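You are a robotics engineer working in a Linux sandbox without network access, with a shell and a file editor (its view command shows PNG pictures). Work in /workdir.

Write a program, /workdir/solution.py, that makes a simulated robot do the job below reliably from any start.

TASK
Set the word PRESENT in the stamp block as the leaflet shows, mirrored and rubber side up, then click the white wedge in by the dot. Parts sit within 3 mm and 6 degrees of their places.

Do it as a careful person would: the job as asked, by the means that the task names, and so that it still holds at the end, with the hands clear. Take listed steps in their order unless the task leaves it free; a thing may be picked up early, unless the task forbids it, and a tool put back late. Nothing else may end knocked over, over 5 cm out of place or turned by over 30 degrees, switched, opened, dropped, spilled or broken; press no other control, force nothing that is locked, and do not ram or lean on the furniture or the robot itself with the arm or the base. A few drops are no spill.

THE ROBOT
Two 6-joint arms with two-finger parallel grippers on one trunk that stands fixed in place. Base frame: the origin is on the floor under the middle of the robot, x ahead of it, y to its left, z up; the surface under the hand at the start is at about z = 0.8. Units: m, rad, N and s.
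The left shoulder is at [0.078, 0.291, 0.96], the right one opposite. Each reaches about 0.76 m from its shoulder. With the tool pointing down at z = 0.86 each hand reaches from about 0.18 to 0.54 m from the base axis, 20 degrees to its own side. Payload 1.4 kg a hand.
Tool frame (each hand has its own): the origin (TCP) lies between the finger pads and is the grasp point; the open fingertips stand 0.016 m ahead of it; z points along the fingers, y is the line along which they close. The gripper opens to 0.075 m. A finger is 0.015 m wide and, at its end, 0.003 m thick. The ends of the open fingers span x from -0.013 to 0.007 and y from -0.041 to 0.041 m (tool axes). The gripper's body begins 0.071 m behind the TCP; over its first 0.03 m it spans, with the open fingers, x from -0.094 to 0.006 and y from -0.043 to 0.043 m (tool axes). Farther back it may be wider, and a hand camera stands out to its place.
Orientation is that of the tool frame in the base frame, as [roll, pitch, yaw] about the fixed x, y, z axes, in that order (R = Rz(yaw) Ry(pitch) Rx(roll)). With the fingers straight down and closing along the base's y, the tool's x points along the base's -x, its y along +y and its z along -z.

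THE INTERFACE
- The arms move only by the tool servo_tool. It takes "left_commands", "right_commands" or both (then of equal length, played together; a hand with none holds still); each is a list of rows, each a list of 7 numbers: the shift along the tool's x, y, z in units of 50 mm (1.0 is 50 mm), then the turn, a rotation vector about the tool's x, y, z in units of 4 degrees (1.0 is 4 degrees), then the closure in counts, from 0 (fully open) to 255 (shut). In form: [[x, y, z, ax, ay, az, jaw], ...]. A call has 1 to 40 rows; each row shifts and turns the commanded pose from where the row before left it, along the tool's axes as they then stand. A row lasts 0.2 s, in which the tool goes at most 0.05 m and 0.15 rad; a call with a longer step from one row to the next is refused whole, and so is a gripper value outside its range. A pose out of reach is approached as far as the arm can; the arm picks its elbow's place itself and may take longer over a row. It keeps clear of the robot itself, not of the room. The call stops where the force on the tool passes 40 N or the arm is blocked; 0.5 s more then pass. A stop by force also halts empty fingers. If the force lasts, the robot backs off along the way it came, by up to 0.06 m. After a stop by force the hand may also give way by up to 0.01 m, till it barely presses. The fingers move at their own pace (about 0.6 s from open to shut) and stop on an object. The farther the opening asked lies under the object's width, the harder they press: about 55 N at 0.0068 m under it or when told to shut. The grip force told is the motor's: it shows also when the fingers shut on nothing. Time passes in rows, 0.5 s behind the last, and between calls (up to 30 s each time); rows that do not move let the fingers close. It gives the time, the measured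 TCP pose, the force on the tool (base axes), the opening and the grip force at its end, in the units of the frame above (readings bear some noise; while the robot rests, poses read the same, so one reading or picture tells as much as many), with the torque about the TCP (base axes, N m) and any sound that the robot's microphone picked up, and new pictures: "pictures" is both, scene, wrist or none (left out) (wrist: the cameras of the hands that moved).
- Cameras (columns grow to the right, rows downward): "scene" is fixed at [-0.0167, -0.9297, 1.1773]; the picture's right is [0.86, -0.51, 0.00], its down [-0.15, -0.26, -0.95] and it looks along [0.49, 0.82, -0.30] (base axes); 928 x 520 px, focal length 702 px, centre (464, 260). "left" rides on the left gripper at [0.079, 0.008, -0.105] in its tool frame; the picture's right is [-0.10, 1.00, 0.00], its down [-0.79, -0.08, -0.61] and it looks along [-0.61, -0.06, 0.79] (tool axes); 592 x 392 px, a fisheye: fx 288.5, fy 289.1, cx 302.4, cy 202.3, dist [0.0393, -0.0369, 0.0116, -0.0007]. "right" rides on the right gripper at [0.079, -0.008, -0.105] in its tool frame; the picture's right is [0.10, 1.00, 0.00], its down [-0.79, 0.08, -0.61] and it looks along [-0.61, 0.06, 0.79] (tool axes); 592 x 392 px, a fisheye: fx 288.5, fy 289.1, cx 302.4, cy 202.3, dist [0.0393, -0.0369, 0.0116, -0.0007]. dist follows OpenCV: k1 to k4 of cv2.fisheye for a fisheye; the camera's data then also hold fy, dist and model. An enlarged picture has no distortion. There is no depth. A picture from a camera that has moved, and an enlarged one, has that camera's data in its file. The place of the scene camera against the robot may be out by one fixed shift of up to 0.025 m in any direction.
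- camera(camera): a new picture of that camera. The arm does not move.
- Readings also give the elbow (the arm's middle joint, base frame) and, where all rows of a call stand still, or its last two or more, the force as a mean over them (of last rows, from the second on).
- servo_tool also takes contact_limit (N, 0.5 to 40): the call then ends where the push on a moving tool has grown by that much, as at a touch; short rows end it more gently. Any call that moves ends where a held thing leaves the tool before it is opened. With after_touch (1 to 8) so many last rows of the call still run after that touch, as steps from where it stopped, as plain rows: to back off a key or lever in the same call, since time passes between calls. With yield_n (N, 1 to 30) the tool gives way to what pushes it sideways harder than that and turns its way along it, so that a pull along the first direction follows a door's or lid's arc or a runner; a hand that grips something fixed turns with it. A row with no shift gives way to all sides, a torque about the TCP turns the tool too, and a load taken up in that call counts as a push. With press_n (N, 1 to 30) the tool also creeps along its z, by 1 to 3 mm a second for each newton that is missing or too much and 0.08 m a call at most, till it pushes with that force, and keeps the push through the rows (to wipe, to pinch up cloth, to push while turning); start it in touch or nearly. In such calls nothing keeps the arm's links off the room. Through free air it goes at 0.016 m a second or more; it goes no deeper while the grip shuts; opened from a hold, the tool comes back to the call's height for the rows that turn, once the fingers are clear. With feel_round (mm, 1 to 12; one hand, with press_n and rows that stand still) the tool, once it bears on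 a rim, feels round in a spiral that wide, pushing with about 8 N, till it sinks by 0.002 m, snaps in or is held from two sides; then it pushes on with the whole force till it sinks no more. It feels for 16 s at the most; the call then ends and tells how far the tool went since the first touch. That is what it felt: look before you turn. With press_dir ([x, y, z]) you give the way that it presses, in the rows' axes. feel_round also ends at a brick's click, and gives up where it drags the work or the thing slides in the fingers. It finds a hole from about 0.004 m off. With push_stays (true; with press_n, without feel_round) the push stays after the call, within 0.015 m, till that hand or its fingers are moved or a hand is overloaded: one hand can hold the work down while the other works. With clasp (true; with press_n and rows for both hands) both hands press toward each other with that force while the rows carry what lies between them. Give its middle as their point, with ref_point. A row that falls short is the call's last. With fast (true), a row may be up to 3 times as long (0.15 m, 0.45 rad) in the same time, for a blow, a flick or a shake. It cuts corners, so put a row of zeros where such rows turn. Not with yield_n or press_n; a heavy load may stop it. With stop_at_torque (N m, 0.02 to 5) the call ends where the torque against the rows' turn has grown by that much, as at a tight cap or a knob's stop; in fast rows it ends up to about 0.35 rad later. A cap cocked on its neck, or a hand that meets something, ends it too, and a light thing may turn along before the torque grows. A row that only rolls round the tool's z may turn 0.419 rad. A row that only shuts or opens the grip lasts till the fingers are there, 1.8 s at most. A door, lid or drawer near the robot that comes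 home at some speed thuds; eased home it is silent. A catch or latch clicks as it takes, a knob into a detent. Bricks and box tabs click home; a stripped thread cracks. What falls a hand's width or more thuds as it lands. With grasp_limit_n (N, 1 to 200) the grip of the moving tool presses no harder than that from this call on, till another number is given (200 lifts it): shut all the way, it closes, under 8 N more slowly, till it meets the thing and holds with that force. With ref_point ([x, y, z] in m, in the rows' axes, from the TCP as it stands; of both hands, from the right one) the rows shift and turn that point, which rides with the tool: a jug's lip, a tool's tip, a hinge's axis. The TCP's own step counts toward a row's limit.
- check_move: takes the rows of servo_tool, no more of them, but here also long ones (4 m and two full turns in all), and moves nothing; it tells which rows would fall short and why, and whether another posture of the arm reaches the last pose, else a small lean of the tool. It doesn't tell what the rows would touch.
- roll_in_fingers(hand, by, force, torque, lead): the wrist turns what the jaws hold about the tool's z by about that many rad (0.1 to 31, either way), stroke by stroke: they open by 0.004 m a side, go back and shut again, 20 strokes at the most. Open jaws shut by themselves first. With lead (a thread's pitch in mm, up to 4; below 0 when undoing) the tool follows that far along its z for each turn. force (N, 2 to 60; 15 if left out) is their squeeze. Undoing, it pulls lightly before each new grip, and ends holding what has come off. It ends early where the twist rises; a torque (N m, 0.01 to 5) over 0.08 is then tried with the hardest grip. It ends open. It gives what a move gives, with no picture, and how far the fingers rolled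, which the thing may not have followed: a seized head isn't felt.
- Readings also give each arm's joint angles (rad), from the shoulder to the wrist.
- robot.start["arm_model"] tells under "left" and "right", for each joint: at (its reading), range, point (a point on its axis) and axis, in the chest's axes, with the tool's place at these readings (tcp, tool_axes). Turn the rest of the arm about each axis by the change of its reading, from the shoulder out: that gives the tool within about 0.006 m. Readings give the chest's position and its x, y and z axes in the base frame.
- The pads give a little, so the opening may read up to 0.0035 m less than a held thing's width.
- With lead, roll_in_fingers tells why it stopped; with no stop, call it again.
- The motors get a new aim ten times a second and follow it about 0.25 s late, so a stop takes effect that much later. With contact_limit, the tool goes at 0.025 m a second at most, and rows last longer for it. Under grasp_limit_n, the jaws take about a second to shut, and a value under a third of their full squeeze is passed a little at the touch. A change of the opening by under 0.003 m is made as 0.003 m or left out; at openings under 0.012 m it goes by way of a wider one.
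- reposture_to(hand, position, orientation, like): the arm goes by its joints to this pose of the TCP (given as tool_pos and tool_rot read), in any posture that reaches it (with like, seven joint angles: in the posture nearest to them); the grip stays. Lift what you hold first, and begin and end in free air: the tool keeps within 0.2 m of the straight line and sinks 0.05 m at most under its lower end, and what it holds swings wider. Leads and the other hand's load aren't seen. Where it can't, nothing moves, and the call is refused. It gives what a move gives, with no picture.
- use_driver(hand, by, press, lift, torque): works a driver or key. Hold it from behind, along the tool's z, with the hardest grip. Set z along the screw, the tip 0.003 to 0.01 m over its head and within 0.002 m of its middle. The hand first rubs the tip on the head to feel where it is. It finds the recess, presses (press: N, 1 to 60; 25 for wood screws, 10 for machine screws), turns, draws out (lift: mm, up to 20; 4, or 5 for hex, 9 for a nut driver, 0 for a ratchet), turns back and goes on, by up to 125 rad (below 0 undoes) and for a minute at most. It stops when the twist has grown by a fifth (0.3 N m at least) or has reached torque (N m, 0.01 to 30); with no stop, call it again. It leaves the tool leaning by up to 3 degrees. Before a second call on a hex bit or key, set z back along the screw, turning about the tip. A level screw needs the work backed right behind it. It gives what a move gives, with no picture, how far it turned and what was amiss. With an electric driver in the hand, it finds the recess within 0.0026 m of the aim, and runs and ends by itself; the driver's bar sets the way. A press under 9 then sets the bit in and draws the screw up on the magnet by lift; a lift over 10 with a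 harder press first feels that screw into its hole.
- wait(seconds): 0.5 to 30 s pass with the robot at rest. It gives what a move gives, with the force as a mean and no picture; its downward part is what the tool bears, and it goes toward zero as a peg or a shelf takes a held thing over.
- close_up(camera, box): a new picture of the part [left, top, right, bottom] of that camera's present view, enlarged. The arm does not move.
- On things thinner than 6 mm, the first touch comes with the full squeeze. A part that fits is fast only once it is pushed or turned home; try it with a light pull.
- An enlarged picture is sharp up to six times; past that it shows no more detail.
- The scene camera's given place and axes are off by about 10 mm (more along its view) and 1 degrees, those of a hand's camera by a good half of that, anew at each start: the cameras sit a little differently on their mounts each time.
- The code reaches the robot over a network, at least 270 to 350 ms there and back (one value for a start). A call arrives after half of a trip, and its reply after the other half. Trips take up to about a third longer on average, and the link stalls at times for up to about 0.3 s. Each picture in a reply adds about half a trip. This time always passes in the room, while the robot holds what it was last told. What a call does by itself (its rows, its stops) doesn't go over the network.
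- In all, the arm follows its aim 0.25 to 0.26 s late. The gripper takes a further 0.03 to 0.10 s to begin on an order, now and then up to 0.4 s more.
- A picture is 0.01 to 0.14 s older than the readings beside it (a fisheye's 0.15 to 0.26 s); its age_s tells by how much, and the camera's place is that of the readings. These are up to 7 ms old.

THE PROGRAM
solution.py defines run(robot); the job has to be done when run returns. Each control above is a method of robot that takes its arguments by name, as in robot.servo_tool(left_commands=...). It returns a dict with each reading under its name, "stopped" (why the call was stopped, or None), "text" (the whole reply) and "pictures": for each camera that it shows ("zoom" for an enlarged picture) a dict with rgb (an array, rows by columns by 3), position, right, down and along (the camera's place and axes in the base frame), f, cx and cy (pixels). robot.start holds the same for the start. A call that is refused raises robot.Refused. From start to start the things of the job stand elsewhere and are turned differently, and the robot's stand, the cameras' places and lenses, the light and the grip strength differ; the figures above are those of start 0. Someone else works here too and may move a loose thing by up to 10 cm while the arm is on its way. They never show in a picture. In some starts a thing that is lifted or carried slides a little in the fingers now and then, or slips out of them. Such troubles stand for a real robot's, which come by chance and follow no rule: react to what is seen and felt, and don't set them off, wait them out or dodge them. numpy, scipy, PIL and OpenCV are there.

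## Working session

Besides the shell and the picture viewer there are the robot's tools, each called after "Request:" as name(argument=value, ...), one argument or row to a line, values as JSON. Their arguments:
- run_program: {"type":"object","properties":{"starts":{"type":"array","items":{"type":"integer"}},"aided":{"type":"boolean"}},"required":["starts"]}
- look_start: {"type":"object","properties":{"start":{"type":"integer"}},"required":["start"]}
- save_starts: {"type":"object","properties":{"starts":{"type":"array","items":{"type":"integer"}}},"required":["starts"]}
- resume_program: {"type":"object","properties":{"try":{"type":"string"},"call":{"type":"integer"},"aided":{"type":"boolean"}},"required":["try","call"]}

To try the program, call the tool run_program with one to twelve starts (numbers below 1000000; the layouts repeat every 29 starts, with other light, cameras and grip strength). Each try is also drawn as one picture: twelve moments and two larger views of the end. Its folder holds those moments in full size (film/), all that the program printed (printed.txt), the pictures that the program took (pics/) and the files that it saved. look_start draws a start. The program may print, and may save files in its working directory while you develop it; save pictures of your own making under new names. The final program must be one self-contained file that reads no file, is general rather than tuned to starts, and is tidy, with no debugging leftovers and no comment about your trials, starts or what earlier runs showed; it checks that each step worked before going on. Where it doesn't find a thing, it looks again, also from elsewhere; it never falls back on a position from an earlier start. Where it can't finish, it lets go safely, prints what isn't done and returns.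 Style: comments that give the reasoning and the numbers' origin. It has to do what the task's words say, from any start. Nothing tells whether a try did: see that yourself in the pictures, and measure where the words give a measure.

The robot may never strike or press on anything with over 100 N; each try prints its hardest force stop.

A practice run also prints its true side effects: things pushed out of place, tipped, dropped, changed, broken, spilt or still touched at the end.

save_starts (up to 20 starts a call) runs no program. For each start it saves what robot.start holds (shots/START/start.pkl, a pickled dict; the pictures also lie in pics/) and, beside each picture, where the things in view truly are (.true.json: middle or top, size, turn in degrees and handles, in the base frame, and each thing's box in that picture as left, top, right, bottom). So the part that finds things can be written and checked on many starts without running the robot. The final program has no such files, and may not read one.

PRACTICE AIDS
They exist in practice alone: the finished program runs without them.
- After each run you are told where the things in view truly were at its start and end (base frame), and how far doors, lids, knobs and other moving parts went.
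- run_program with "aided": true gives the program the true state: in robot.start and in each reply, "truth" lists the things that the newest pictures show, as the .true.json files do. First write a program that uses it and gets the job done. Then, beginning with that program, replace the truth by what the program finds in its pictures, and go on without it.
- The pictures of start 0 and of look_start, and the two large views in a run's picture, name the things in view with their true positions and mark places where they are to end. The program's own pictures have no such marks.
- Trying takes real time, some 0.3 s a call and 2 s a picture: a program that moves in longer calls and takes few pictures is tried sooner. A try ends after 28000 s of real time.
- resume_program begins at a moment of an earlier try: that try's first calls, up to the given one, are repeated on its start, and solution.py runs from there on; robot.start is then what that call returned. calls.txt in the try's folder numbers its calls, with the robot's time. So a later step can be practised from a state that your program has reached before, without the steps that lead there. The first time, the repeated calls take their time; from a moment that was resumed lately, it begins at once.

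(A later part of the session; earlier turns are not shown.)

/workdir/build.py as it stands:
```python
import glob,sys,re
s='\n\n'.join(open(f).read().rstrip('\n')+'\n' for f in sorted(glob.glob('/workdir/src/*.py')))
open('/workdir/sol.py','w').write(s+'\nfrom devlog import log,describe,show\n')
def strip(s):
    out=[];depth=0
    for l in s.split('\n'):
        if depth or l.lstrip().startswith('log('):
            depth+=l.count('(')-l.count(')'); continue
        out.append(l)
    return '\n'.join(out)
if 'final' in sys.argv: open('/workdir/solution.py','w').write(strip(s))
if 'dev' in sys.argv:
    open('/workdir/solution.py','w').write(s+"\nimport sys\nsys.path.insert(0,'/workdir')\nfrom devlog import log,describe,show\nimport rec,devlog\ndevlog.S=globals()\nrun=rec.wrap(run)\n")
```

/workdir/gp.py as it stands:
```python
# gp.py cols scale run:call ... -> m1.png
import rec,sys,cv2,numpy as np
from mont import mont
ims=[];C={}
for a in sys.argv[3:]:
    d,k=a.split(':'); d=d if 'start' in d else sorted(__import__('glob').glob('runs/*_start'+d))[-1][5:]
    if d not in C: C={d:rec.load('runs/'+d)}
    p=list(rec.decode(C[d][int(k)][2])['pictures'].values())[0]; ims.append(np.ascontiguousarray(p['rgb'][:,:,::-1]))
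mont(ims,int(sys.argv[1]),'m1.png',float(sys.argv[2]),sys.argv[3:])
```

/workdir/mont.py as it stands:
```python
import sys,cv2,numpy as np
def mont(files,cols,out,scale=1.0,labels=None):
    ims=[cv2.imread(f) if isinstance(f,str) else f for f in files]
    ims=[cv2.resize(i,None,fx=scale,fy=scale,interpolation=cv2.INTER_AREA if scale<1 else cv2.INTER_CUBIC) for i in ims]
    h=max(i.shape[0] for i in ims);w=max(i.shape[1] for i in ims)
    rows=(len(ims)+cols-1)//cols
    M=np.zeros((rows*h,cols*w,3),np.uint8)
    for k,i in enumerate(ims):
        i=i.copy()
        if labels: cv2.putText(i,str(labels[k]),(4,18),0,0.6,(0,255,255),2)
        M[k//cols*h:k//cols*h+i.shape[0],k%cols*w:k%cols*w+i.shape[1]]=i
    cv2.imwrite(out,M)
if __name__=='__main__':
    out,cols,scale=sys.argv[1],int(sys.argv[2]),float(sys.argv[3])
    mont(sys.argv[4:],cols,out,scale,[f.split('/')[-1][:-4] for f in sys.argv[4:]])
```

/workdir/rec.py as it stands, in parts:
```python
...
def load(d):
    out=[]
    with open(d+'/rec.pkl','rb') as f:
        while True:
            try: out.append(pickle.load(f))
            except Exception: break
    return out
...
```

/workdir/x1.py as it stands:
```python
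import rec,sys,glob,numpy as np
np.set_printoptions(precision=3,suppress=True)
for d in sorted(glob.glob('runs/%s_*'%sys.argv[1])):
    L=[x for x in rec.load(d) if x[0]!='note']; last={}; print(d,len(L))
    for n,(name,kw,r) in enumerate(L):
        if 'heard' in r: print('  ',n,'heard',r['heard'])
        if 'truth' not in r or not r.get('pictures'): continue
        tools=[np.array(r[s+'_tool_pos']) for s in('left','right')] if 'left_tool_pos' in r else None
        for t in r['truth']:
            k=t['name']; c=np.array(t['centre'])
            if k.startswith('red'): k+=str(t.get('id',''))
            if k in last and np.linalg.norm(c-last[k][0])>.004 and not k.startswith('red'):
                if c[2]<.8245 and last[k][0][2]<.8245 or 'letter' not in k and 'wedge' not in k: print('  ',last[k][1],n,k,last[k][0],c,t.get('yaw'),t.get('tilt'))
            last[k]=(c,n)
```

View /workdir/m1.png

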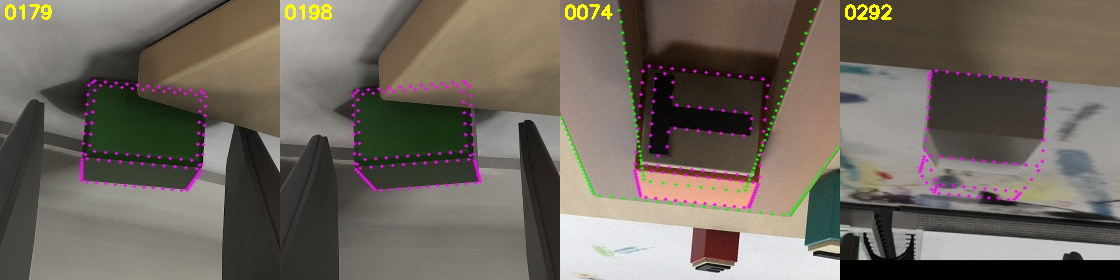

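```bash
cd /workdir && awk '{n=substr($1,2)+0} n>=30&&n<=60' runs/027_start355/log.txt | grep -v settle | cut -c1-150; ls runs/027_start355/dbg | head -20 | tr '\n' ' '
```

```text
[30 62]   place right  share 0.95  [-0.6 -0.4  0.6 -0.2 -1.6  1. ]
[31 62] check T 0.90 0.1 (-58.0 -163.7 -12.2) yaw -112 tilt 0 ERR [-0.  -0.7 -0.2] dyaw -0 ttilt 0 
[32 65]   follow [ 4.  1.  1. -3.  3. -0.] [ 1. -2. -1.  1.  1.  0.] True True
[33 67] grip T 20.7 of 22.0 52.6
[34 69]   follow [ 1.  5. -4.  3.  1. -2.] [ 0. -2. -2.  2.  0.  0.] True True
[35 69]   place right  share 0.74  [ 1.6 -0.7 -0.1  1.8  2.4 -3.2]
[36 69] load T 0.78 [1.6 0.3 1.1] 5.0 (-57.8 -163.2 15.5) yaw -112 tilt 0 ERR [ 0.2 -0.2 -1.5] dyaw -0 ttilt 0 
[36 69] destination -0.15 True (0.0 52.6 5.0) yaw -90 tilt 0 tilt -15
[37 74]   follow [ -0. -12.  22. -10.  -5.   4.] [ 0. -3. -1.  1.  0.  1.] True True
[38 74]   place right  share 0.88  [ 4.  -1.6 -0.8 -1.3  6.7 -1.4]
[39 74] load T 0.77 [0. 0. 0.] 1.0 (0.6 48.6 34.4) yaw -90 tilt 1 ERR [ 0.6 -0.4 -0.6] dyaw -0 ttilt 1 
[40 76]   follow [-0.  7. -5.  5. -0.  3.] [ 0. -1. -3.  3.  1.  0.] True True
[41 78]   follow [-1. 11. -4.  8.  9. -4.] [ 0. -2. -2.  2.  1. -0.] True True
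[41 78] beside [-2.9  0.5  0.8] [6.8, 2.5, 0.3]
[42 78]   place right  share 0.86  [ 1.2 -0.  -1.1 -1.1  2.4 -0.8]
[42 78]   adopt L 0.74 (-92.7 -0.9 -12.0) yaw -94 tilt 0 ERR [-0.7 -0.9 -0. ] dyaw 1 ttilt 0
[43 78] load T 0.76 [ 0. -0. -0.] -0.0 (-2.9 52.9 11.7) yaw -90 tilt 1 ERR [ 0.1 -0.1 -1.3] dyaw 0 ttilt 1 
[44 81]   follow [  0. -24.  28. -10.   6.   4.] [ 0. -4. -2.  1. -0.  0.] False True
[44 81] down [-1.5  0.6 -1.8] [0. 0. 0.] [ 0.4 -0.2 -0.2] [-7.4, -1.7, -0.9]
[45 82]   follow [ -1. -17.  19. -16.  -0.  -1.] [ 0. -4. -2.  1. -0.  0.] True True
[46 84]   follow [ 1.  8.  1. -2. -0.  0.] [ 0. -1. -4.  3. -0.  1.] False True
[47 84]   place right  share 0.88  [ 0.2 -0.8  0.2 -3.5  0.3 -0.5]
[48 84] load T 0.66 [ 0. -0. -0.] -1.0 (0.0 52.8 0.8) yaw -90 tilt 1 ERR [ 1.  -0.2 -1.2] dyaw 0 ttilt 1 
[48 84] down [ -0.1   0.1 -11.2] [ 0.5 -0.2  0. ] [-0.2  0.6  0.1] [1.9, 0.2, 1.5]
[49 88]   follow [ -5.  10. -28.  25.  -4.  -6.] [ 0. -1. -4.  3. -0.  1.] False True
[49 88] slid 0.004 lag 3.2 z -5.7 [2.9, -0.4, 1.2]
[51 92]   follow [ 2. -3. -6.  1. -0.  5.] [ 0. -1. -4.  3. -0.  1.] True True
[52 92]   place right  share 0.79  [-0.5  1.7 -0.6 -1.4 -0.1  3.6]
[53 92] seat T 0.57 expected 0.26 False (-0.6 42.9 3.2) yaw 90 tilt 162 ERR [-0.6  3.9  4.2] dyaw -18 ttilt 90 
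[54 95]   follow [ -1.  21. -43.  30.   4.  -3.] [ 0. -1. -3.  3. -0. -0.] True True
[55 95]   place right  share 0.71  [ 0.7 -0.  -1.4 -2.4  2.4  1.4]
[56 95] inspect T right 0.59 rival 0.59 (-0.1 44.1 3.0) yaw -89 tilt 180 ERR [-0.1  5.1  4. ] dyaw 163 ttilt 90 
[57 99]   follow [ 0.  1.  6. -3.  1.  4.] [ 0. -3. -1.  1. -1.  0.] True True
[58 99]   place right  share 0.89  [ 0.7 -0.7 -0.8 -2.9  0.6 -1.3]
[59 99] inspect T right 0.75 rival 0.70 (0.5 37.5 0.1) yaw 124 tilt 90 ERR [ 0.5 -1.5  1.1] dyaw 16 ttilt 90 
[60 109]   follow [ -2.   9. -23.   7.   1.  -1.] [ 0. -3. -2.  1. -1. -0.] True True
0024.jpg 0027.jpg 0031.jpg 0036.jpg 0039.jpg 0043.jpg 0048.jpg 0053.jpg 0056.jpg 0059.jpg 0062.jpg 0065.jpg 0068.jpg 0071.jpg 0074.jpg 0077.jpg 0080.jpg 0083.jpg 0086.jpg 0089.jpg 
```

```bash
cd /workdir && python3 - <<'EOF'
import rec,numpy as np
L=[x for x in rec.load('runs/027_start355') if x[0]!='note']
for k in range(44,53):
    n,kw,r=L[k]
    if n=='servo_tool': print(k,len(kw['right_commands']),np.round(r['right_tool_pos'],4),np.round(np.degrees(r['right_tool_rot']),1),r['right_force'],r['right_opening'],np.round(r['right_joint angles'],2),r.get('heard'))
EOF
python3 gp.py 3 0.8 027_start355:47 027_start355:52 027_start355:53
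```

```text
44 4 [ 0.5534 -0.0543  0.863 ] [178.9 -15.7  89.4] [-7.4, -1.7, -0.9] 0.0207 [0.31 1.09 0.   0.7  1.24 1.32 1.91] None
45 2 [ 0.5567 -0.0547  0.874 ] [178.2 -15.5  89.8] [-5.5, -1.2, 0.1] 0.0207 [0.31 1.11 0.   0.63 1.29 1.32 1.9 ] None
46 5 [ 0.5546 -0.0547  0.8531] [179.5 -15.1  89.5] [1.9, 0.2, 1.5] 0.0207 [0.31 1.12 0.   0.68 1.24 1.32 1.91] None
49 4 [ 0.5552 -0.0469  0.8587] [179.1 -15.   89.5] [2.9, -0.4, 1.2] 0.0207 [0.33 1.14 0.   0.62 1.27 1.33 1.92] None
50 2 [ 0.5546 -0.0463  0.8578] [179.1 -14.9  89.6] [1.4, -0.2, 0.6] 0.033 [0.33 1.14 0.   0.62 1.27 1.33 1.92] None
51 7 [ 0.5558 -0.0581  0.8957] [178.7 -14.9  89.5] [-6.1, -1.2, 0.7] 0.033 [0.31 1.15 0.   0.45 1.43 1.33 1.9 ] None
```

View /workdir/m1.png

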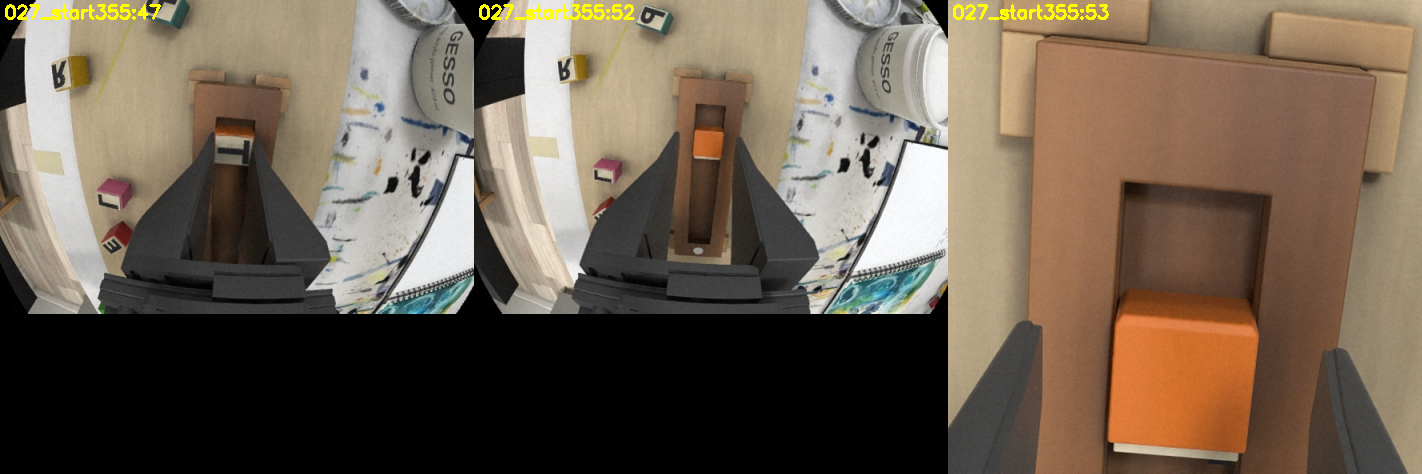

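```bash
cd /workdir && python3 build.py dev && cp sol.py sol_028.py && rm -rf runs/01[0-4]_start*/rec.pkl; df -h /workdir | tail -1
```

```text
/dev/vda        252G   26G   56G  32% /
```

Request:
run_program(
  starts=[354,151,383,384,413,400,429,386,378,399,394,403],
  aided=true,
)

```text
start 354: the program ran to its end; ended at 906 s after 481 calls; force stops 0; side effects: none; picture: runs/028_start354/film.png
truly, at the start (base frame, m): orange letter stamp middle [0.498, -0.18, 0.821], turned 68.0 degrees; blue letter stamp middle [0.613, -0.271, 0.821], turned -151.0 degrees; red letter stamp middle [0.424, -0.1, 0.821], turned 136.0 degrees; green letter stamp middle [0.423, -0.284, 0.821], turned 75.0 degrees; red letter stamp middle [0.543, 0.138, 0.821], turned 57.0 degrees; yellow letter stamp middle [0.47, 0.001, 0.821], turned -130.0 degrees; teal letter stamp middle [0.507, 0.099, 0.821], turned 152.0 degrees; locking wedge middle [0.572, -0.212, 0.816], turned -32.0 degrees; stamp leaflet middle [0.501, -0.543, 0.933], turned -95.0 degrees; purple letter stamp middle [0.465, 0.13, 0.821], turned -78.0 degrees; pink letter stamp middle [0.463, -0.06, 0.821], turned -95.0 degrees
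truly, at the end (base frame, m): orange letter stamp middle [0.555, 0.0, 0.835], turned -90.0 degrees; blue letter stamp middle [0.555, -0.019, 0.835], turned 90.0 degrees; red letter stamp middle [0.555, -0.038, 0.835], turned -90.0 degrees; green letter stamp middle [0.555, -0.053, 0.835], turned -90.0 degrees; red letter stamp middle [0.555, -0.069, 0.835], turned -90.0 degrees; yellow letter stamp middle [0.555, -0.086, 0.835], turned -90.0 degrees; teal letter stamp middle [0.555, -0.105, 0.835], turned -90.0 degrees; locking wedge middle [0.555, -0.121, 0.833], turned -90.0 degrees; stamp leaflet middle [0.501, -0.543, 0.933], turned -95.0 degrees; purple letter stamp middle [0.465, 0.13, 0.821], turned -78.0 degrees; pink letter stamp middle [0.463, -0.06, 0.821], turned -95.0 degrees; type board middle [0.525, -0.06, 0.808], turned -90.0 degrees
[481 906]   follow [ 4.  7. -0.  3. -5.  2.] [ 1.  1. -9.  3.  2. -1.] True True
real 1724 s, cpu 153 s, 365 MB

start 151: the program ran to its end; ended at 848 s after 491 calls; force stops 0; side effects: none; picture: runs/028_start151/film.png
truly, at the start (base frame, m): orange letter stamp middle [0.498, -0.18, 0.821], turned 68.0 degrees; blue letter stamp middle [0.613, -0.271, 0.821], turned -151.0 degrees; red letter stamp middle [0.424, -0.1, 0.821], turned 136.0 degrees; green letter stamp middle [0.423, -0.284, 0.821], turned 75.0 degrees; red letter stamp middle [0.543, 0.138, 0.821], turned 57.0 degrees; yellow letter stamp middle [0.47, 0.001, 0.821], turned -130.0 degrees; teal letter stamp middle [0.507, 0.099, 0.821], turned 152.0 degrees; locking wedge middle [0.572, -0.212, 0.816], turned -32.0 degrees; stamp leaflet middle [0.501, -0.543, 0.933], turned -95.0 degrees; purple letter stamp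 middle [0.465, 0.13, 0.821], turned -78.0 degrees; pink letter stamp middle [0.463, -0.06, 0.821], turned -95.0 degrees
truly, at the end (base frame, m): orange letter stamp middle [0.555, 0.0, 0.835], turned -90.0 degrees; blue letter stamp middle [0.555, -0.019, 0.835], turned 90.0 degrees; red letter stamp middle [0.555, -0.038, 0.835], turned -90.0 degrees; green letter stamp middle [0.555, -0.053, 0.835], turned -90.0 degrees; red letter stamp middle [0.555, -0.069, 0.835], turned -90.0 degrees; yellow letter stamp middle [0.555, -0.086, 0.835], turned -90.0 degrees; teal letter stamp middle [0.555, -0.105, 0.835], turned -90.0 degrees; locking wedge middle [0.555, -0.121, 0.833], turned -90.0 degrees; stamp leaflet middle [0.501, -0.543, 0.933], turned -95.0 degrees; purple letter stamp middle [0.465, 0.13, 0.821], turned -78.0 degrees; pink letter stamp middle [0.463, -0.06, 0.821], turned -95.0 degrees
[491 848]   follow [ -9.  16. -59.  32. -17. -12.] [  2. -10. -58.  17. -12.   3.] True True
real 1608 s, cpu 123 s, 365 MB

start 383: the program ran to its end; ended at 719 s after 418 calls; force stops 1, the hardest at 40 N; side effects: none; picture: runs/028_start383/film.png
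truly, at the start (base frame, m): orange letter stamp middle [0.498, -0.18, 0.821], turned 68.0 degrees; blue letter stamp middle [0.613, -0.271, 0.821], turned -151.0 degrees; red letter stamp middle [0.424, -0.1, 0.821], turned 136.0 degrees; green letter stamp middle [0.423, -0.284, 0.821], turned 75.0 degrees; red letter stamp middle [0.543, 0.138, 0.821], turned 57.0 degrees; yellow letter stamp middle [0.47, 0.001, 0.821], turned -130.0 degrees; teal letter stamp middle [0.507, 0.099, 0.821], turned 152.0 degrees; locking wedge middle [0.572, -0.212, 0.816], turned -32.0 degrees; stamp leaflet middle [0.501, -0.543, 0.933], turned -95.0 degrees; purple letter stamp middle [0.465, 0.13, 0.821], turned -78.0 degrees; pink letter stamp middle [0.463, -0.06, 0.821], turned -95.0 degrees; type board middle [0.525, -0.06, 0.808], turned -90.0 degrees; stamp block middle [0.555, -0.06, 0.821], turned -90.0 degrees
truly, at the end (base frame, m): orange letter stamp middle [0.556, 0.0, 0.835], turned -90.0 degrees; blue letter stamp middle [0.556, -0.019, 0.835], turned 90.0 degrees; red letter stamp middle [0.556, -0.038, 0.835], turned -90.0 degrees; green letter stamp middle [0.555, -0.053, 0.835], turned -90.0 degrees; red letter stamp middle [0.556, -0.069, 0.835], turned -90.0 degrees; yellow letter stamp middle [0.556, -0.086, 0.835], turned -90.0 degrees; teal letter stamp middle [0.556, -0.104, 0.835], turned -90.0 degrees; locking wedge middle [0.555, -0.121, 0.833], turned -89.0 degrees; purple letter stamp middle [0.465, 0.13, 0.821], turned -78.0 degrees; stamp leaflet middle [0.501, -0.543, 0.933], turned -95.0 degrees; pink letter stamp middle [0.463, -0.06, 0.821], turned -95.0 degrees
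[418 718]   follow [ -8. -10.  -3.   7.   2.  -3.] [  1.   1. -11.   9.  -1.   0.] True True
real 1434 s, cpu 125 s, 365 MB

start 384: the program ran to its end; ended at 710 s after 417 calls; force stops 0; side effects: none; picture: runs/028_start384/film.png
truly, at the start (base frame, m): orange letter stamp middle [0.497, -0.273, 0.821], turned -112.0 degrees; blue letter stamp middle [0.532, -0.362, 0.81], turned -102.0 degrees; red letter stamp middle [0.456, -0.158, 0.821], turned -51.0 degrees; green letter stamp middle [0.393, -0.319, 0.811], turned -78.0 degrees; red letter stamp middle [0.543, 0.135, 0.812], turned -16.0 degrees; yellow letter stamp middle [0.432, -0.016, 0.821], turned -171.0 degrees; teal letter stamp middle [0.505, 0.023, 0.821], turned 72.0 degrees; locking wedge middle [0.644, -0.26, 0.809], turned 12.0 degrees; stamp leaflet middle [0.512, -0.629, 0.933], turned -90.0 degrees; purple letter stamp middle [0.465, 0.08, 0.821], turned -78.0 degrees
truly, at the end (base frame, m): orange letter stamp middle [0.556, -0.05, 0.835], turned -90.0 degrees; blue letter stamp middle [0.555, -0.069, 0.835], turned -90.0 degrees; red letter stamp middle [0.555, -0.088, 0.835], turned -90.0 degrees; green letter stamp middle [0.556, -0.103, 0.835], turned -90.0 degrees; red letter stamp middle [0.556, -0.119, 0.835], turned -90.0 degrees; yellow letter stamp middle [0.556, -0.136, 0.835], turned -90.0 degrees; teal letter stamp middle [0.556, -0.155, 0.835], turned -90.0 degrees; locking wedge middle [0.555, -0.171, 0.833], turned -89.0 degrees; pink letter stamp middle [0.463, -0.11, 0.821], turned -95.0 degrees; purple letter stamp middle [0.465, 0.08, 0.821], turned -78.0 degrees; type board middle [0.525, -0.11, 0.808], turned -90.0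 degrees; stamp leaflet middle [0.512, -0.629, 0.933], turned -90.0 degrees; stamp block middle [0.555, -0.11, 0.821], turned -90.0 degrees
truly, parts that move: journal cover turns from 0 (shut) to 180 (open) degrees: 180 at the start, 180 to 180 on the way, 180 at the end
[417 710]   follow [  1.  -2. -12.  12.   1.  -0.] [  0.  11. -26.  22.   0.   1.] True True
real 1409 s, cpu 135 s, 386 MB

start 413: the program ran to its end; ended at 993 s after 536 calls; force stops 0; side effects: none; picture: runs/028_start413/film.png
truly, at the start (base frame, m): orange letter stamp middle [0.497, -0.273, 0.821], turned -112.0 degrees; blue letter stamp middle [0.532, -0.362, 0.81], turned -102.0 degrees; red letter stamp middle [0.456, -0.158, 0.821], turned -51.0 degrees; green letter stamp middle [0.393, -0.319, 0.811], turned -78.0 degrees; red letter stamp middle [0.543, 0.135, 0.812], turned -16.0 degrees; yellow letter stamp middle [0.432, -0.016, 0.821], turned -171.0 degrees; teal letter stamp middle [0.505, 0.023, 0.821], turned 72.0 degrees; locking wedge middle [0.644, -0.26, 0.809], turned 12.0 degrees; stamp leaflet middle [0.512, -0.629, 0.933], turned -90.0 degrees; purple letter stamp middle [0.465, 0.08, 0.821], turned -78.0 degrees
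truly, at the end (base frame, m): orange letter stamp middle [0.556, -0.05, 0.835], turned -90.0 degrees; blue letter stamp middle [0.555, -0.069, 0.835], turned -90.0 degrees; red letter stamp middle [0.555, -0.088, 0.835], turned -90.0 degrees; green letter stamp middle [0.555, -0.103, 0.835], turned -90.0 degrees; red letter stamp middle [0.555, -0.119, 0.835], turned -90.0 degrees; yellow letter stamp middle [0.555, -0.136, 0.835], turned -90.0 degrees; teal letter stamp middle [0.555, -0.154, 0.835], turned -90.0 degrees; locking wedge middle [0.555, -0.171, 0.833], turned -90.0 degrees; pink letter stamp middle [0.463, -0.11, 0.821], turned -95.0 degrees; purple letter stamp middle [0.465, 0.08, 0.821], turned -78.0 degrees; type board middle [0.525, -0.11, 0.808], turned -90.0 degrees; stamp leaflet middle [0.512, -0.629, 0.933], turned -90.0 degrees; stamp block middle [0.555, -0.109, 0.821], turned -90.0 degrees
truly, parts that move: journal cover turns from 0 (shut) to 180 (open) degrees: 180 at the start, 180 to 180 on the way, 180 at the end
[536 993]   follow [10. -9. -0.  8.  3.  6.] [-4.  2. -1.  4.  4. -6.] True True
real 1863 s, cpu 179 s, 375 MB

start 400: the program ran to its end; ended at 782 s after 453 calls; force stops 0; side effects: none; picture: runs/028_start400/film.png
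truly, at the start (base frame, m): orange letter stamp middle [0.509, -0.204, 0.821], turned 40.0 degrees; blue letter stamp middle [0.538, -0.252, 0.821], turned -155.0 degrees; red letter stamp middle [0.464, -0.118, 0.821], turned 123.0 degrees; green letter stamp middle [0.43, -0.238, 0.821], turned -8.0 degrees; red letter stamp middle [0.607, 0.133, 0.821], turned -89.0 degrees; yellow letter stamp middle [0.445, -0.023, 0.821], turned 102.0 degrees; teal letter stamp middle [0.511, 0.109, 0.821], turned -136.0 degrees; locking wedge middle [0.561, -0.207, 0.816], turned 175.0 degrees; purple letter stamp middle [0.465, 0.13, 0.821], turned -78.0 degrees; stamp leaflet middle [0.532, -0.548, 0.933], turned -91.0 degrees; pink letter stamp middle [0.463, -0.06, 0.821], turned -95.0 degrees
truly, at the end (base frame, m): orange letter stamp middle [0.556, 0.0, 0.835], turned -90.0 degrees; blue letter stamp middle [0.556, -0.019, 0.835], turned 90.0 degrees; red letter stamp middle [0.555, -0.038, 0.835], turned -90.0 degrees; green letter stamp middle [0.556, -0.053, 0.835], turned -90.0 degrees; red letter stamp middle [0.556, -0.069, 0.835], turned -90.0 degrees; yellow letter stamp middle [0.556, -0.086, 0.835], turned -90.0 degrees; teal letter stamp middle [0.556, -0.104, 0.835], turned -90.0 degrees; locking wedge middle [0.556, -0.121, 0.833], turned -90.0 degrees; purple letter stamp middle [0.465, 0.13, 0.821], turned -78.0 degrees; stamp leaflet middle [0.532, -0.548, 0.933], turned -91.0 degrees; pink letter stamp middle [0.463, -0.06, 0.821], turned -95.0 degrees
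[453 782]   follow [  3. -12.  -6.  10.  -1.   1.] [  1.   0. -12.   9.  -1.  -3.] True True
real 1527 s, cpu 119 s, 365 MB

start 429: the program ran to its end; ended at 805 s after 459 calls; force stops 0; side effects: none; picture: runs/028_start429/film.png
truly, at the start (base frame, m): orange letter stamp middle [0.509, -0.204, 0.821], turned 40.0 degrees; blue letter stamp middle [0.538, -0.252, 0.821], turned -155.0 degrees; red letter stamp middle [0.464, -0.118, 0.821], turned 123.0 degrees; green letter stamp middle [0.43, -0.238, 0.821], turned -8.0 degrees; red letter stamp middle [0.607, 0.133, 0.821], turned -89.0 degrees; yellow letter stamp middle [0.445, -0.023, 0.821], turned 102.0 degrees; teal letter stamp middle [0.511, 0.109, 0.821], turned -136.0 degrees; locking wedge middle [0.561, -0.207, 0.816], turned 175.0 degrees; stamp leaflet middle [0.532, -0.548, 0.933], turned -91.0 degrees; purple letter stamp middle [0.465, 0.13, 0.821], turned -78.0 degrees; pink letter stamp middle [0.463, -0.06, 0.821], turned -95.0 degrees
truly, at the end (base frame, m): orange letter stamp middle [0.555, 0.0, 0.835], turned -90.0 degrees; blue letter stamp middle [0.555, -0.019, 0.835], turned -90.0 degrees; red letter stamp middle [0.555, -0.038, 0.835], turned -90.0 degrees; green letter stamp middle [0.556, -0.053, 0.835], turned -90.0 degrees; red letter stamp middle [0.556, -0.069, 0.835], turned -90.0 degrees; yellow letter stamp middle [0.556, -0.086, 0.835], turned -90.0 degrees; teal letter stamp middle [0.556, -0.104, 0.835], turned -90.0 degrees; locking wedge middle [0.555, -0.121, 0.833], turned -90.0 degrees; purple letter stamp middle [0.465, 0.13, 0.821], turned -78.0 degrees; stamp leaflet middle [0.532, -0.548, 0.933], turned -91.0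 degrees; pink letter stamp middle [0.463, -0.06, 0.821], turned -95.0 degrees
[459 805]   follow [11. -9. -5.  8. -3. 14.] [-0. -0.  1. -1.  4. -5.] True True
real 1525 s, cpu 115 s, 365 MB

start 386: the program ran to its end; ended at 671 s after 392 calls; force stops 0; side effects: none; picture: runs/028_start386/film.png
truly, at the start (base frame, m): orange letter stamp middle [0.444, -0.11, 0.821], turned 64.0 degrees; blue letter stamp middle [0.535, -0.189, 0.821], turned 140.0 degrees; red letter stamp middle [0.428, -0.023, 0.821], turned 4.0 degrees; green letter stamp middle [0.4, -0.179, 0.821], turned 89.0 degrees; red letter stamp middle [0.565, 0.188, 0.821], turned -12.0 degrees; yellow letter stamp middle [0.413, 0.115, 0.821], turned -84.0 degrees; teal letter stamp middle [0.495, 0.173, 0.821], turned -24.0 degrees; locking wedge middle [0.512, -0.09, 0.816], turned 4.0 degrees; purple letter stamp middle [0.415, 0.23, 0.821], turned -78.0 degrees; stamp leaflet middle [0.468, -0.485, 0.933], turned -88.0 degrees; pink letter stamp middle [0.413, 0.04, 0.821], turned -95.0 degrees; type board middle [0.475, 0.04, 0.808], turned -90.0 degrees; stamp block middle [0.505, 0.04, 0.821], turned -90.0 degrees; gesso jar lid middle [0.638, 0.252, 0.807], turned -90.0 degrees; gesso jar middle [0.688, 0.172, 0.843], turned -90.0 degrees; round brush middle [0.44, -0.735, 0.804], turned 95.0 degrees
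truly, at the end (base frame, m): orange letter stamp middle [0.505, 0.1, 0.835], turned -90.0 degrees; blue letter stamp middle [0.504, 0.081, 0.835], turned 90.0 degrees; red letter stamp middle [0.504, 0.062, 0.835], turned -90.0 degrees; green letter stamp middle [0.505, 0.047, 0.835], turned -90.0 degrees; red letter stamp middle [0.504, 0.031, 0.835], turned -90.0 degrees; yellow letter stamp middle [0.504, 0.014, 0.835], turned -90.0 degrees; teal letter stamp middle [0.505, -0.004, 0.835], turned -90.0 degrees; locking wedge middle [0.505, -0.021, 0.833], turned -90.0 degrees; purple letter stamp middle [0.415, 0.23, 0.821], turned -78.0 degrees; stamp leaflet middle [0.468, -0.485, 0.933], turned -88.0 degrees; pink letter stamp middle [0.413, 0.04, 0.821], turned -95.0 degrees; type board middle [0.475, 0.04, 0.808], turned -90.0 degrees; stamp block middle [0.505, 0.041, 0.821], turned -90.0 degrees
[392 671]   follow [-2.  6.  4. -2.  3. -4.] [ 1.  1. -4.  1.  0. -1.] True True
real 1353 s, cpu 106 s, 365 MB

start 378: the program ran to its end; ended at 585 s after 367 calls; force stops 0; side effects: none; picture: runs/028_start378/film.png
truly, at the start (base frame, m): orange letter stamp middle [0.451, -0.181, 0.821], turned -172.0 degrees; blue letter stamp middle [0.578, -0.277, 0.821], turned -116.0 degrees; red letter stamp middle [0.385, -0.104, 0.821], turned -167.0 degrees; green letter stamp middle [0.35, -0.328, 0.812], turned 126.0 degrees; red letter stamp middle [0.507, 0.122, 0.821], turned -78.0 degrees; yellow letter stamp middle [0.435, -0.005, 0.821], turned 60.0 degrees; teal letter stamp middle [0.455, 0.038, 0.821], turned -82.0 degrees; locking wedge middle [0.597, -0.205, 0.81], turned -2.0 degrees; pink letter stamp middle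 [0.413, -0.06, 0.821], turned -95.0 degrees; purple letter stamp middle [0.415, 0.13, 0.821], turned -78.0 degrees; type board middle [0.475, -0.06, 0.808], turned -90.0 degrees; stamp block middle [0.505, -0.06, 0.821], turned -90.0 degrees; gesso jar lid middle [0.638, 0.152, 0.807], turned -90.0 degrees
truly, at the end (base frame, m): orange letter stamp middle [0.506, 0.0, 0.835], turned -90.0 degrees; blue letter stamp middle [0.506, -0.019, 0.835], turned 90.0 degrees; red letter stamp middle [0.506, -0.038, 0.835], turned -90.0 degrees; green letter stamp middle [0.505, -0.053, 0.835], turned -90.0 degrees; red letter stamp middle [0.505, -0.069, 0.835], turned -90.0 degrees; yellow letter stamp middle [0.505, -0.086, 0.835], turned -90.0 degrees; teal letter stamp middle [0.505, -0.104, 0.835], turned -90.0 degrees; locking wedge middle [0.506, -0.121, 0.833], turned 91.0 degrees; purple letter stamp middle [0.415, 0.13, 0.821], turned -78.0 degrees; stamp leaflet middle [0.484, -0.567, 0.933], turned -92.0 degrees; pink letter stamp middle [0.413, -0.06, 0.821], turned -95.0 degrees; type board middle [0.475, -0.06, 0.808], turned -90.0 degrees; stamp block middle [0.506, -0.059, 0.821], turned -90.0 degrees
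truly, parts that move: journal cover turns from 0 (shut) to 180 (open) degrees: 180 at the start, 180 to 180 on the way, 180 at the end
[367 585]   follow [ -6. -13.  11.  -2.   2.  -7.] [ 0. -4.  5. -2. -2. -0.] True True
real 1241 s, cpu 104 s, 381 MB

start 399: the program ran to its end; ended at 695 s after 408 calls; force stops 0; side effects: none; picture: runs/028_start399/film.png
truly, at the start (base frame, m): orange letter stamp middle [0.478, -0.057, 0.821], turned -46.0 degrees; blue letter stamp middle [0.579, -0.154, 0.812], turned -83.0 degrees; red letter stamp middle [0.4, 0.043, 0.821], turned -130.0 degrees; green letter stamp middle [0.438, -0.104, 0.821], turned 102.0 degrees; red letter stamp middle [0.557, 0.35, 0.811], turned -173.0 degrees; yellow letter stamp middle [0.391, 0.125, 0.821], turned -180.0 degrees; teal letter stamp middle [0.47, 0.225, 0.821], turned -97.0 degrees; locking wedge middle [0.544, -0.066, 0.816], turned 50.0 degrees; stamp leaflet middle [0.497, -0.4, 0.933], turned -86.0 degrees; purple letter stamp middle [0.415, 0.28, 0.821], turned -78.0 degrees; pink letter stamp middle [0.413, 0.09, 0.821], turned -95.0 degrees; type board middle [0.475, 0.09, 0.808], turned -90.0 degrees; stamp block middle [0.505, 0.09, 0.821], turned -90.0 degrees; felt pen middle [0.659, -0.173, 0.806], turned -6.0 degrees; crumpled paper towel middle [0.683, -0.409, 0.818], its own corners [[0.664, -0.377, 0.804], [0.655, -0.425, 0.809], [0.72, -0.419, 0.804], [0.723, -0.389, 0.824]], 41% lying open; felt pen cap middle [0.666, -0.12, 0.806], turned -6.0 degrees
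truly, at the end (base frame, m): orange letter stamp middle [0.505, 0.15, 0.835], turned -90.0 degrees; blue letter stamp middle [0.505, 0.131, 0.835], turned -90.0 degrees; red letter stamp middle [0.505, 0.112, 0.835], turned -90.0 degrees; green letter stamp middle [0.505, 0.097, 0.835], turned -90.0 degrees; red letter stamp middle [0.504, 0.081, 0.835], turned -90.0 degrees; yellow letter stamp middle [0.505, 0.064, 0.835], turned -90.0 degrees; teal letter stamp middle [0.505, 0.046, 0.835], turned -90.0 degrees; locking wedge middle [0.505, 0.029, 0.833], turned 90.0 degrees; purple letter stamp middle [0.415, 0.28, 0.821], turned -78.0 degrees; stamp leaflet middle [0.497, -0.4, 0.933], turned -86.0 degrees; pink letter stamp middle [0.413, 0.09, 0.821], turned -95.0 degrees; type board middle [0.475, 0.09, 0.808], turned -90.0 degrees; stamp block middle [0.505, 0.091, 0.821], turned -90.0 degrees
[408 694]   follow [  0. -18.   5.  -2.  -4.   2.] [ 0. -1. -3.  5. -3.  0.] True True
real 1414 s, cpu 121 s, 365 MB

start 394: the program ran to its end; ended at 603 s after 372 calls; force stops 0; side effects: none; picture: runs/028_start394/film.png
truly, at the start (base frame, m): orange letter stamp middle [0.475, -0.175, 0.821], turned 140.0 degrees; blue letter stamp middle [0.595, -0.265, 0.816], turned 139.0 degrees; red letter stamp middle [0.381, -0.119, 0.821], turned -56.0 degrees; green letter stamp middle [0.453, -0.303, 0.812], turned 88.0 degrees; red letter stamp middle [0.491, 0.129, 0.821], turned -100.0 degrees; yellow letter stamp middle [0.357, 0.054, 0.812], turned 160.0 degrees; teal letter stamp middle [0.47, 0.075, 0.821], turned -97.0 degrees; locking wedge middle [0.589, -0.225, 0.812], turned -1.0 degrees; purple letter stamp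 middle [0.415, 0.13, 0.821], turned -78.0 degrees; stamp leaflet middle [0.505, -0.544, 0.933], turned -93.0 degrees; pink letter stamp middle [0.413, -0.06, 0.821], turned -95.0 degrees; type board middle [0.475, -0.06, 0.808], turned -90.0 degrees; stamp block middle [0.505, -0.06, 0.821], turned -90.0 degrees; gesso jar lid middle [0.638, 0.152, 0.807], turned -90.0 degrees
truly, at the end (base frame, m): orange letter stamp middle [0.505, 0.0, 0.835], turned -90.0 degrees; blue letter stamp middle [0.506, -0.019, 0.835], turned 90.0 degrees; red letter stamp middle [0.506, -0.038, 0.835], turned -90.0 degrees; green letter stamp middle [0.506, -0.053, 0.835], turned -90.0 degrees; red letter stamp middle [0.506, -0.069, 0.835], turned -90.0 degrees; yellow letter stamp middle [0.505, -0.086, 0.835], turned -90.0 degrees; teal letter stamp middle [0.506, -0.104, 0.835], turned -90.0 degrees; locking wedge middle [0.506, -0.121, 0.833], turned -90.0 degrees; purple letter stamp middle [0.415, 0.13, 0.821], turned -78.0 degrees; stamp leaflet middle [0.505, -0.544, 0.933], turned -93.0 degrees; pink letter stamp middle [0.413, -0.06, 0.821], turned -95.0 degrees; type board middle [0.475, -0.06, 0.808], turned -90.0 degrees; stamp block middle [0.506, -0.059, 0.821], turned -90.0 degrees
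truly, parts that move: journal cover turns from 0 (shut) to 180 (open) degrees: 180 at the start, 180 to 180 on the way, 180 at the end
[372 603]   follow [ 2. -8.  3. -9. -0. -1.] [ -0. -12.  16. -11.   1.   4.] True True
real 1302 s, cpu 105 s, 397 MB

start 403: the program ran to its end; ended at 852 s after 480 calls; force stops 0; side effects: none; picture: runs/028_start403/film.png
truly, at the start (base frame, m): orange letter stamp middle [0.509, -0.097, 0.821], turned 80.0 degrees; blue letter stamp middle [0.548, -0.147, 0.821], turned 151.0 degrees; red letter stamp middle [0.453, 0.002, 0.821], turned -122.0 degrees; green letter stamp middle [0.443, -0.149, 0.821], turned -150.0 degrees; red letter stamp middle [0.557, 0.248, 0.821], turned -17.0 degrees; yellow letter stamp middle [0.428, 0.087, 0.821], turned -156.0 degrees; teal letter stamp middle [0.526, 0.18, 0.821], turned 15.0 degrees; locking wedge middle [0.593, -0.016, 0.811], turned 12.0 degrees; stamp leaflet middle [0.478, -0.44, 0.933], turned -84.0 degrees; pink letter stamp middle [0.413, 0.04, 0.821], turned -95.0 degrees; purple letter stamp middle [0.415, 0.23, 0.821], turned -78.0 degrees; type board middle [0.475, 0.04, 0.808], turned -90.0 degrees; stamp block middle [0.505, 0.04, 0.821], turned -90.0 degrees; felt pen middle [0.659, -0.223, 0.806], turned -6.0 degrees; felt pen cap middle [0.666, -0.17, 0.806], turned -6.0 degrees; crumpled paper towel middle [0.683, -0.459, 0.818], its own corners [[0.664, -0.427, 0.804], [0.655, -0.475, 0.809], [0.72, -0.469, 0.804], [0.723, -0.439, 0.824]], 41% lying open
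truly, at the end (base frame, m): orange letter stamp middle [0.505, 0.1, 0.835], turned -90.0 degrees; blue letter stamp middle [0.505, 0.081, 0.835], turned -90.0 degrees; red letter stamp middle [0.505, 0.062, 0.835], turned -90.0 degrees; green letter stamp middle [0.505, 0.047, 0.835], turned -90.0 degrees; red letter stamp middle [0.504, 0.031, 0.835], turned -90.0 degrees; yellow letter stamp middle [0.504, 0.014, 0.835], turned -90.0 degrees; teal letter stamp middle [0.505, -0.004, 0.835], turned -90.0 degrees; locking wedge middle [0.505, -0.021, 0.833], turned -90.0 degrees; purple letter stamp middle [0.415, 0.23, 0.821], turned -78.0 degrees; stamp leaflet middle [0.478, -0.44, 0.933], turned -84.0 degrees; pink letter stamp middle [0.413, 0.04, 0.821], turned -95.0 degrees; type board middle [0.475, 0.04, 0.808], turned -90.0 degrees; stamp block middle [0.505, 0.041, 0.821], turned -90.0 degrees
[480 852]   follow [  3. -13.   6.   1.  -5.   4.] [-1. -4. -1.  6.  1.  1.] True True
real 1690 s, cpu 137 s, 398 MB
```

```bash
cd /workdir && grep "SETBACK\|RECOVER\|ODD" runs/028_start*/log.txt | grep -v "heard': 'snap" | cut -c1-200; python3 x1.py 028 | grep -v "heard snap\|^runs" | cut -c1-160; grep -h "PRESENT\|Not done" runs/028_start*/log.txt | sort | uniq -c; for s in runs/028_start*; do echo -n "$s max sag: "; grep follow $s/log.txt | sed 's/.*\] \[\(.*\)\] .*/\1/' | awk '{for(i=1;i<=6;i++){v=$i<0?-$i:$i; if(v>m[i])m[i]=v}} END{for(i=1;i<=6;i++)printf "%d ",m[i]; print ""}'; done
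```

```text
runs/028_start151/log.txt:[317 552] SETBACK the R is not as it was
runs/028_start383/log.txt:[279] ODD stopped in row 2 (right hand): the force on the tool passed its limit at 40 N (the readings are from after the stop); the commanded pose is now the measured one {'s
runs/028_start383/log.txt:[279 485] SETBACK the right arm stopped: stopped in row 2 (right hand): the force on the tool passed its limit at 40 N (the readings are from after the stop); the commanded p
runs/028_start413/log.txt:[241 452] SETBACK the S is not as it was
runs/028_start413/log.txt:[448 836] SETBACK the P is not as it was
   85 89 blue letter stamp [ 0.613 -0.271  0.821] [ 0.591 -0.267  0.821] -150.0 3
   89 90 blue letter stamp [ 0.591 -0.267  0.821] [ 0.597 -0.267  0.821] -150.0 2
   90 92 yellow letter stamp [0.47  0.001 0.821] [0.451 0.011 0.82 ] -131.0 90
   90 92 locking wedge [ 0.572 -0.212  0.816] [ 0.566 -0.202  0.816] -38.0 90
   313 316 yellow letter stamp [0.451 0.011 0.82 ] [0.437 0.01  0.82 ] -125.0 90
   396 401 teal letter stamp [0.44  0.007 0.824] [0.443 0.002 0.821] 150.0 0
   36 41 teal letter stamp [0.507 0.099 0.821] [0.575 0.055 0.821] 179.0 0
   95 97 yellow letter stamp [0.47  0.001 0.821] [0.507 0.045 0.821] -130.0 0
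   26 28 orange letter stamp [ 0.475 -0.175  0.821] [ 0.429 -0.259  0.821] 139.0 0
   444 447 teal letter stamp [0.444 0.011 0.821] [ 0.457 -0.055  0.821] 151.0 0
   94 96 green letter stamp [ 0.43  -0.238  0.821] [ 0.508 -0.252  0.821] 1.0 0
     12 PRESENT is set, and the wedge has clicked in.
runs/028_start151 max sag: 7 22 58 18 27 6 
runs/028_start354 max sag: 3 6 15 8 3 6 
runs/028_start378 max sag: 3 7 9 5 2 3 
runs/028_start383 max sag: 4 6 11 9 4 3 
runs/028_start384 max sag: 3 11 27 22 3 3 
runs/028_start386 max sag: 2 7 16 11 2 2 
runs/028_start394 max sag: 2 14 19 14 3 6 
runs/028_start399 max sag: 1 7 10 8 4 2 
runs/028_start400 max sag: 1 8 13 10 4 4 
runs/028_start403 max sag: 5 12 10 9 3 11 
runs/028_start413 max sag: 6 7 13 8 6 8 
runs/028_start429 max sag: 3 10 11 10 6 7 
```

```bash
cd /workdir; ls; wc -l src/*.py; cat lg.sh; cat x1.py; ls runs | tail -30
```

```text
__pycache__
a1.py
a2.py
a3.py
a4.py
a5.py
a6.py
a7.py
build.py
cases.py
chain
chain2
collect.py
core.py
crop104.py
data.py
dbg
dev.py
devlog.py
e1.py
e2.py
ed.py
exp1.py
final_016.py
final_test.py
fits.pkl
follows.pkl
g1.py
g2.py
g3.py
g4.py
g5.py
g6.py
g7.py
getpic.py
glare.txt
gp.py
h1.py
h1_0.txt
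h1_1.txt
h2.py
h3.py
h4.py
h5.py
h6.py
h7.py
held
j1.py
j2.py
j3.py
j4.py
j5.py
k2.py
kin.py
lg.sh
lint.py
m1.png
m2.png
m3.png
mem.txt
mkfinal.py
mont.py
mounts.pkl
np_009_start4.pkl
np_009_start9.pkl
p1.py
p104.py
p2.py
pics
places_009_start4.pkl
places_009_start9.pkl
plot.py
r4.txt
r9.txt
rec.py
replay.py
rp.py
rp2.py
rp3.py
runs
shots
sol.py
sol_009.py
sol_010.py
sol_011.py
sol_012.py
sol_014.py
sol_015.py
sol_016.py
sol_017.py
sol_018.py
sol_024.py
sol_025.py
sol_026.py
sol_027.py
sol_028.py
solution.py
src
src_027
start0
state.py
stiff.pkl
t1.py
t10.py
t11.py
t2.py
t3.py
t4.py
t5.py
t6.py
t6b.py
t6b.txt
t7.py
t8.py
t9.py
tab.py
tops.pkl
u1.py
u10.py
u2.py
u3.py
u4.py
u5.py
u6.py
u7.py
u8.py
u9.py
v1.py
v104.pkl
v2.py
v3.py
v4.py
vis.py
w1.py
w10.py
w11.py
w12.py
w13.py
w14.py
w15.py
w16.py
w17.py
w2.py
w20.py
w21.py
w22.py
w3.py
w4.py
w5.py
w6.py
w7.py
w8.py
w9.py
wedge_ref.pkl
wedge_refh.pkl
wedges.pkl
wide.pkl
wl.py
x1.py
x10.py
x2.py
x3.py
x4.py
x5.py
x6.py
x7.py
x8.py
x9.py
y1.py
y10.py
y11.py
y2.py
y3.py
y4.py
y5.py
y6.py
y7.py
y8.py
y9.py
z1.py
z2.py
z3.py
z4.py
z5.py
z6.py
   115 src/0_head.py
    81 src/1_arm.py
   167 src/2_things.py
   161 src/3_view.py
   295 src/4_find.py
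   174 src/5_scene.py
    73 src/6_room.py
   317 src/7_hand.py
   220 src/8_plan.py
   708 src/9_job.py
  2311 total
#!/bin/sh
# lg.sh RUN from to [extra grep -v pattern]
awk -v a=$2 -v b=$3 '{n=substr($1,2)+0} n>=a&&n<=b' runs/$1/log.txt | grep -v -e settle -e "  place" -e "  follow" -e "head pan[^m]*$" -e "${4:-zzzz}" | cut -c1-170
import rec,sys,glob,numpy as np
np.set_printoptions(precision=3,suppress=True)
for d in sorted(glob.glob('runs/%s_*'%sys.argv[1])):
    L=[x for x in rec.load(d) if x[0]!='note']; last={}; print(d,len(L))
    for n,(name,kw,r) in enumerate(L):
        if 'heard' in r: print('  ',n,'heard',r['heard'])
        if 'truth' not in r or not r.get('pictures'): continue
        tools=[np.array(r[s+'_tool_pos']) for s in('left','right')] if 'left_tool_pos' in r else None
        for t in r['truth']:
            k=t['name']; c=np.array(t['centre'])
            if k.startswith('red'): k+=str(t.get('id',''))
            if k in last and np.linalg.norm(c-last[k][0])>.004 and not k.startswith('red'):
                if c[2]<.8245 and last[k][0][2]<.8245 or 'letter' not in k and 'wedge' not in k: print('  ',last[k][1],n,k,last[k][0],c,t.get('yaw'),t.get('tilt'))
            last[k]=(c,n)
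026_start330
026_start336
026_start338
026_start340
026_start342
026_start345
027_start348
027_start349
027_start350
027_start351
027_start352
027_start353
027_start354
027_start355
027_start356
027_start357
027_start358
027_start359
028_start151
028_start354
028_start378
028_start383
028_start384
028_start386
028_start394
028_start399
028_start400
028_start403
028_start413
028_start429
```

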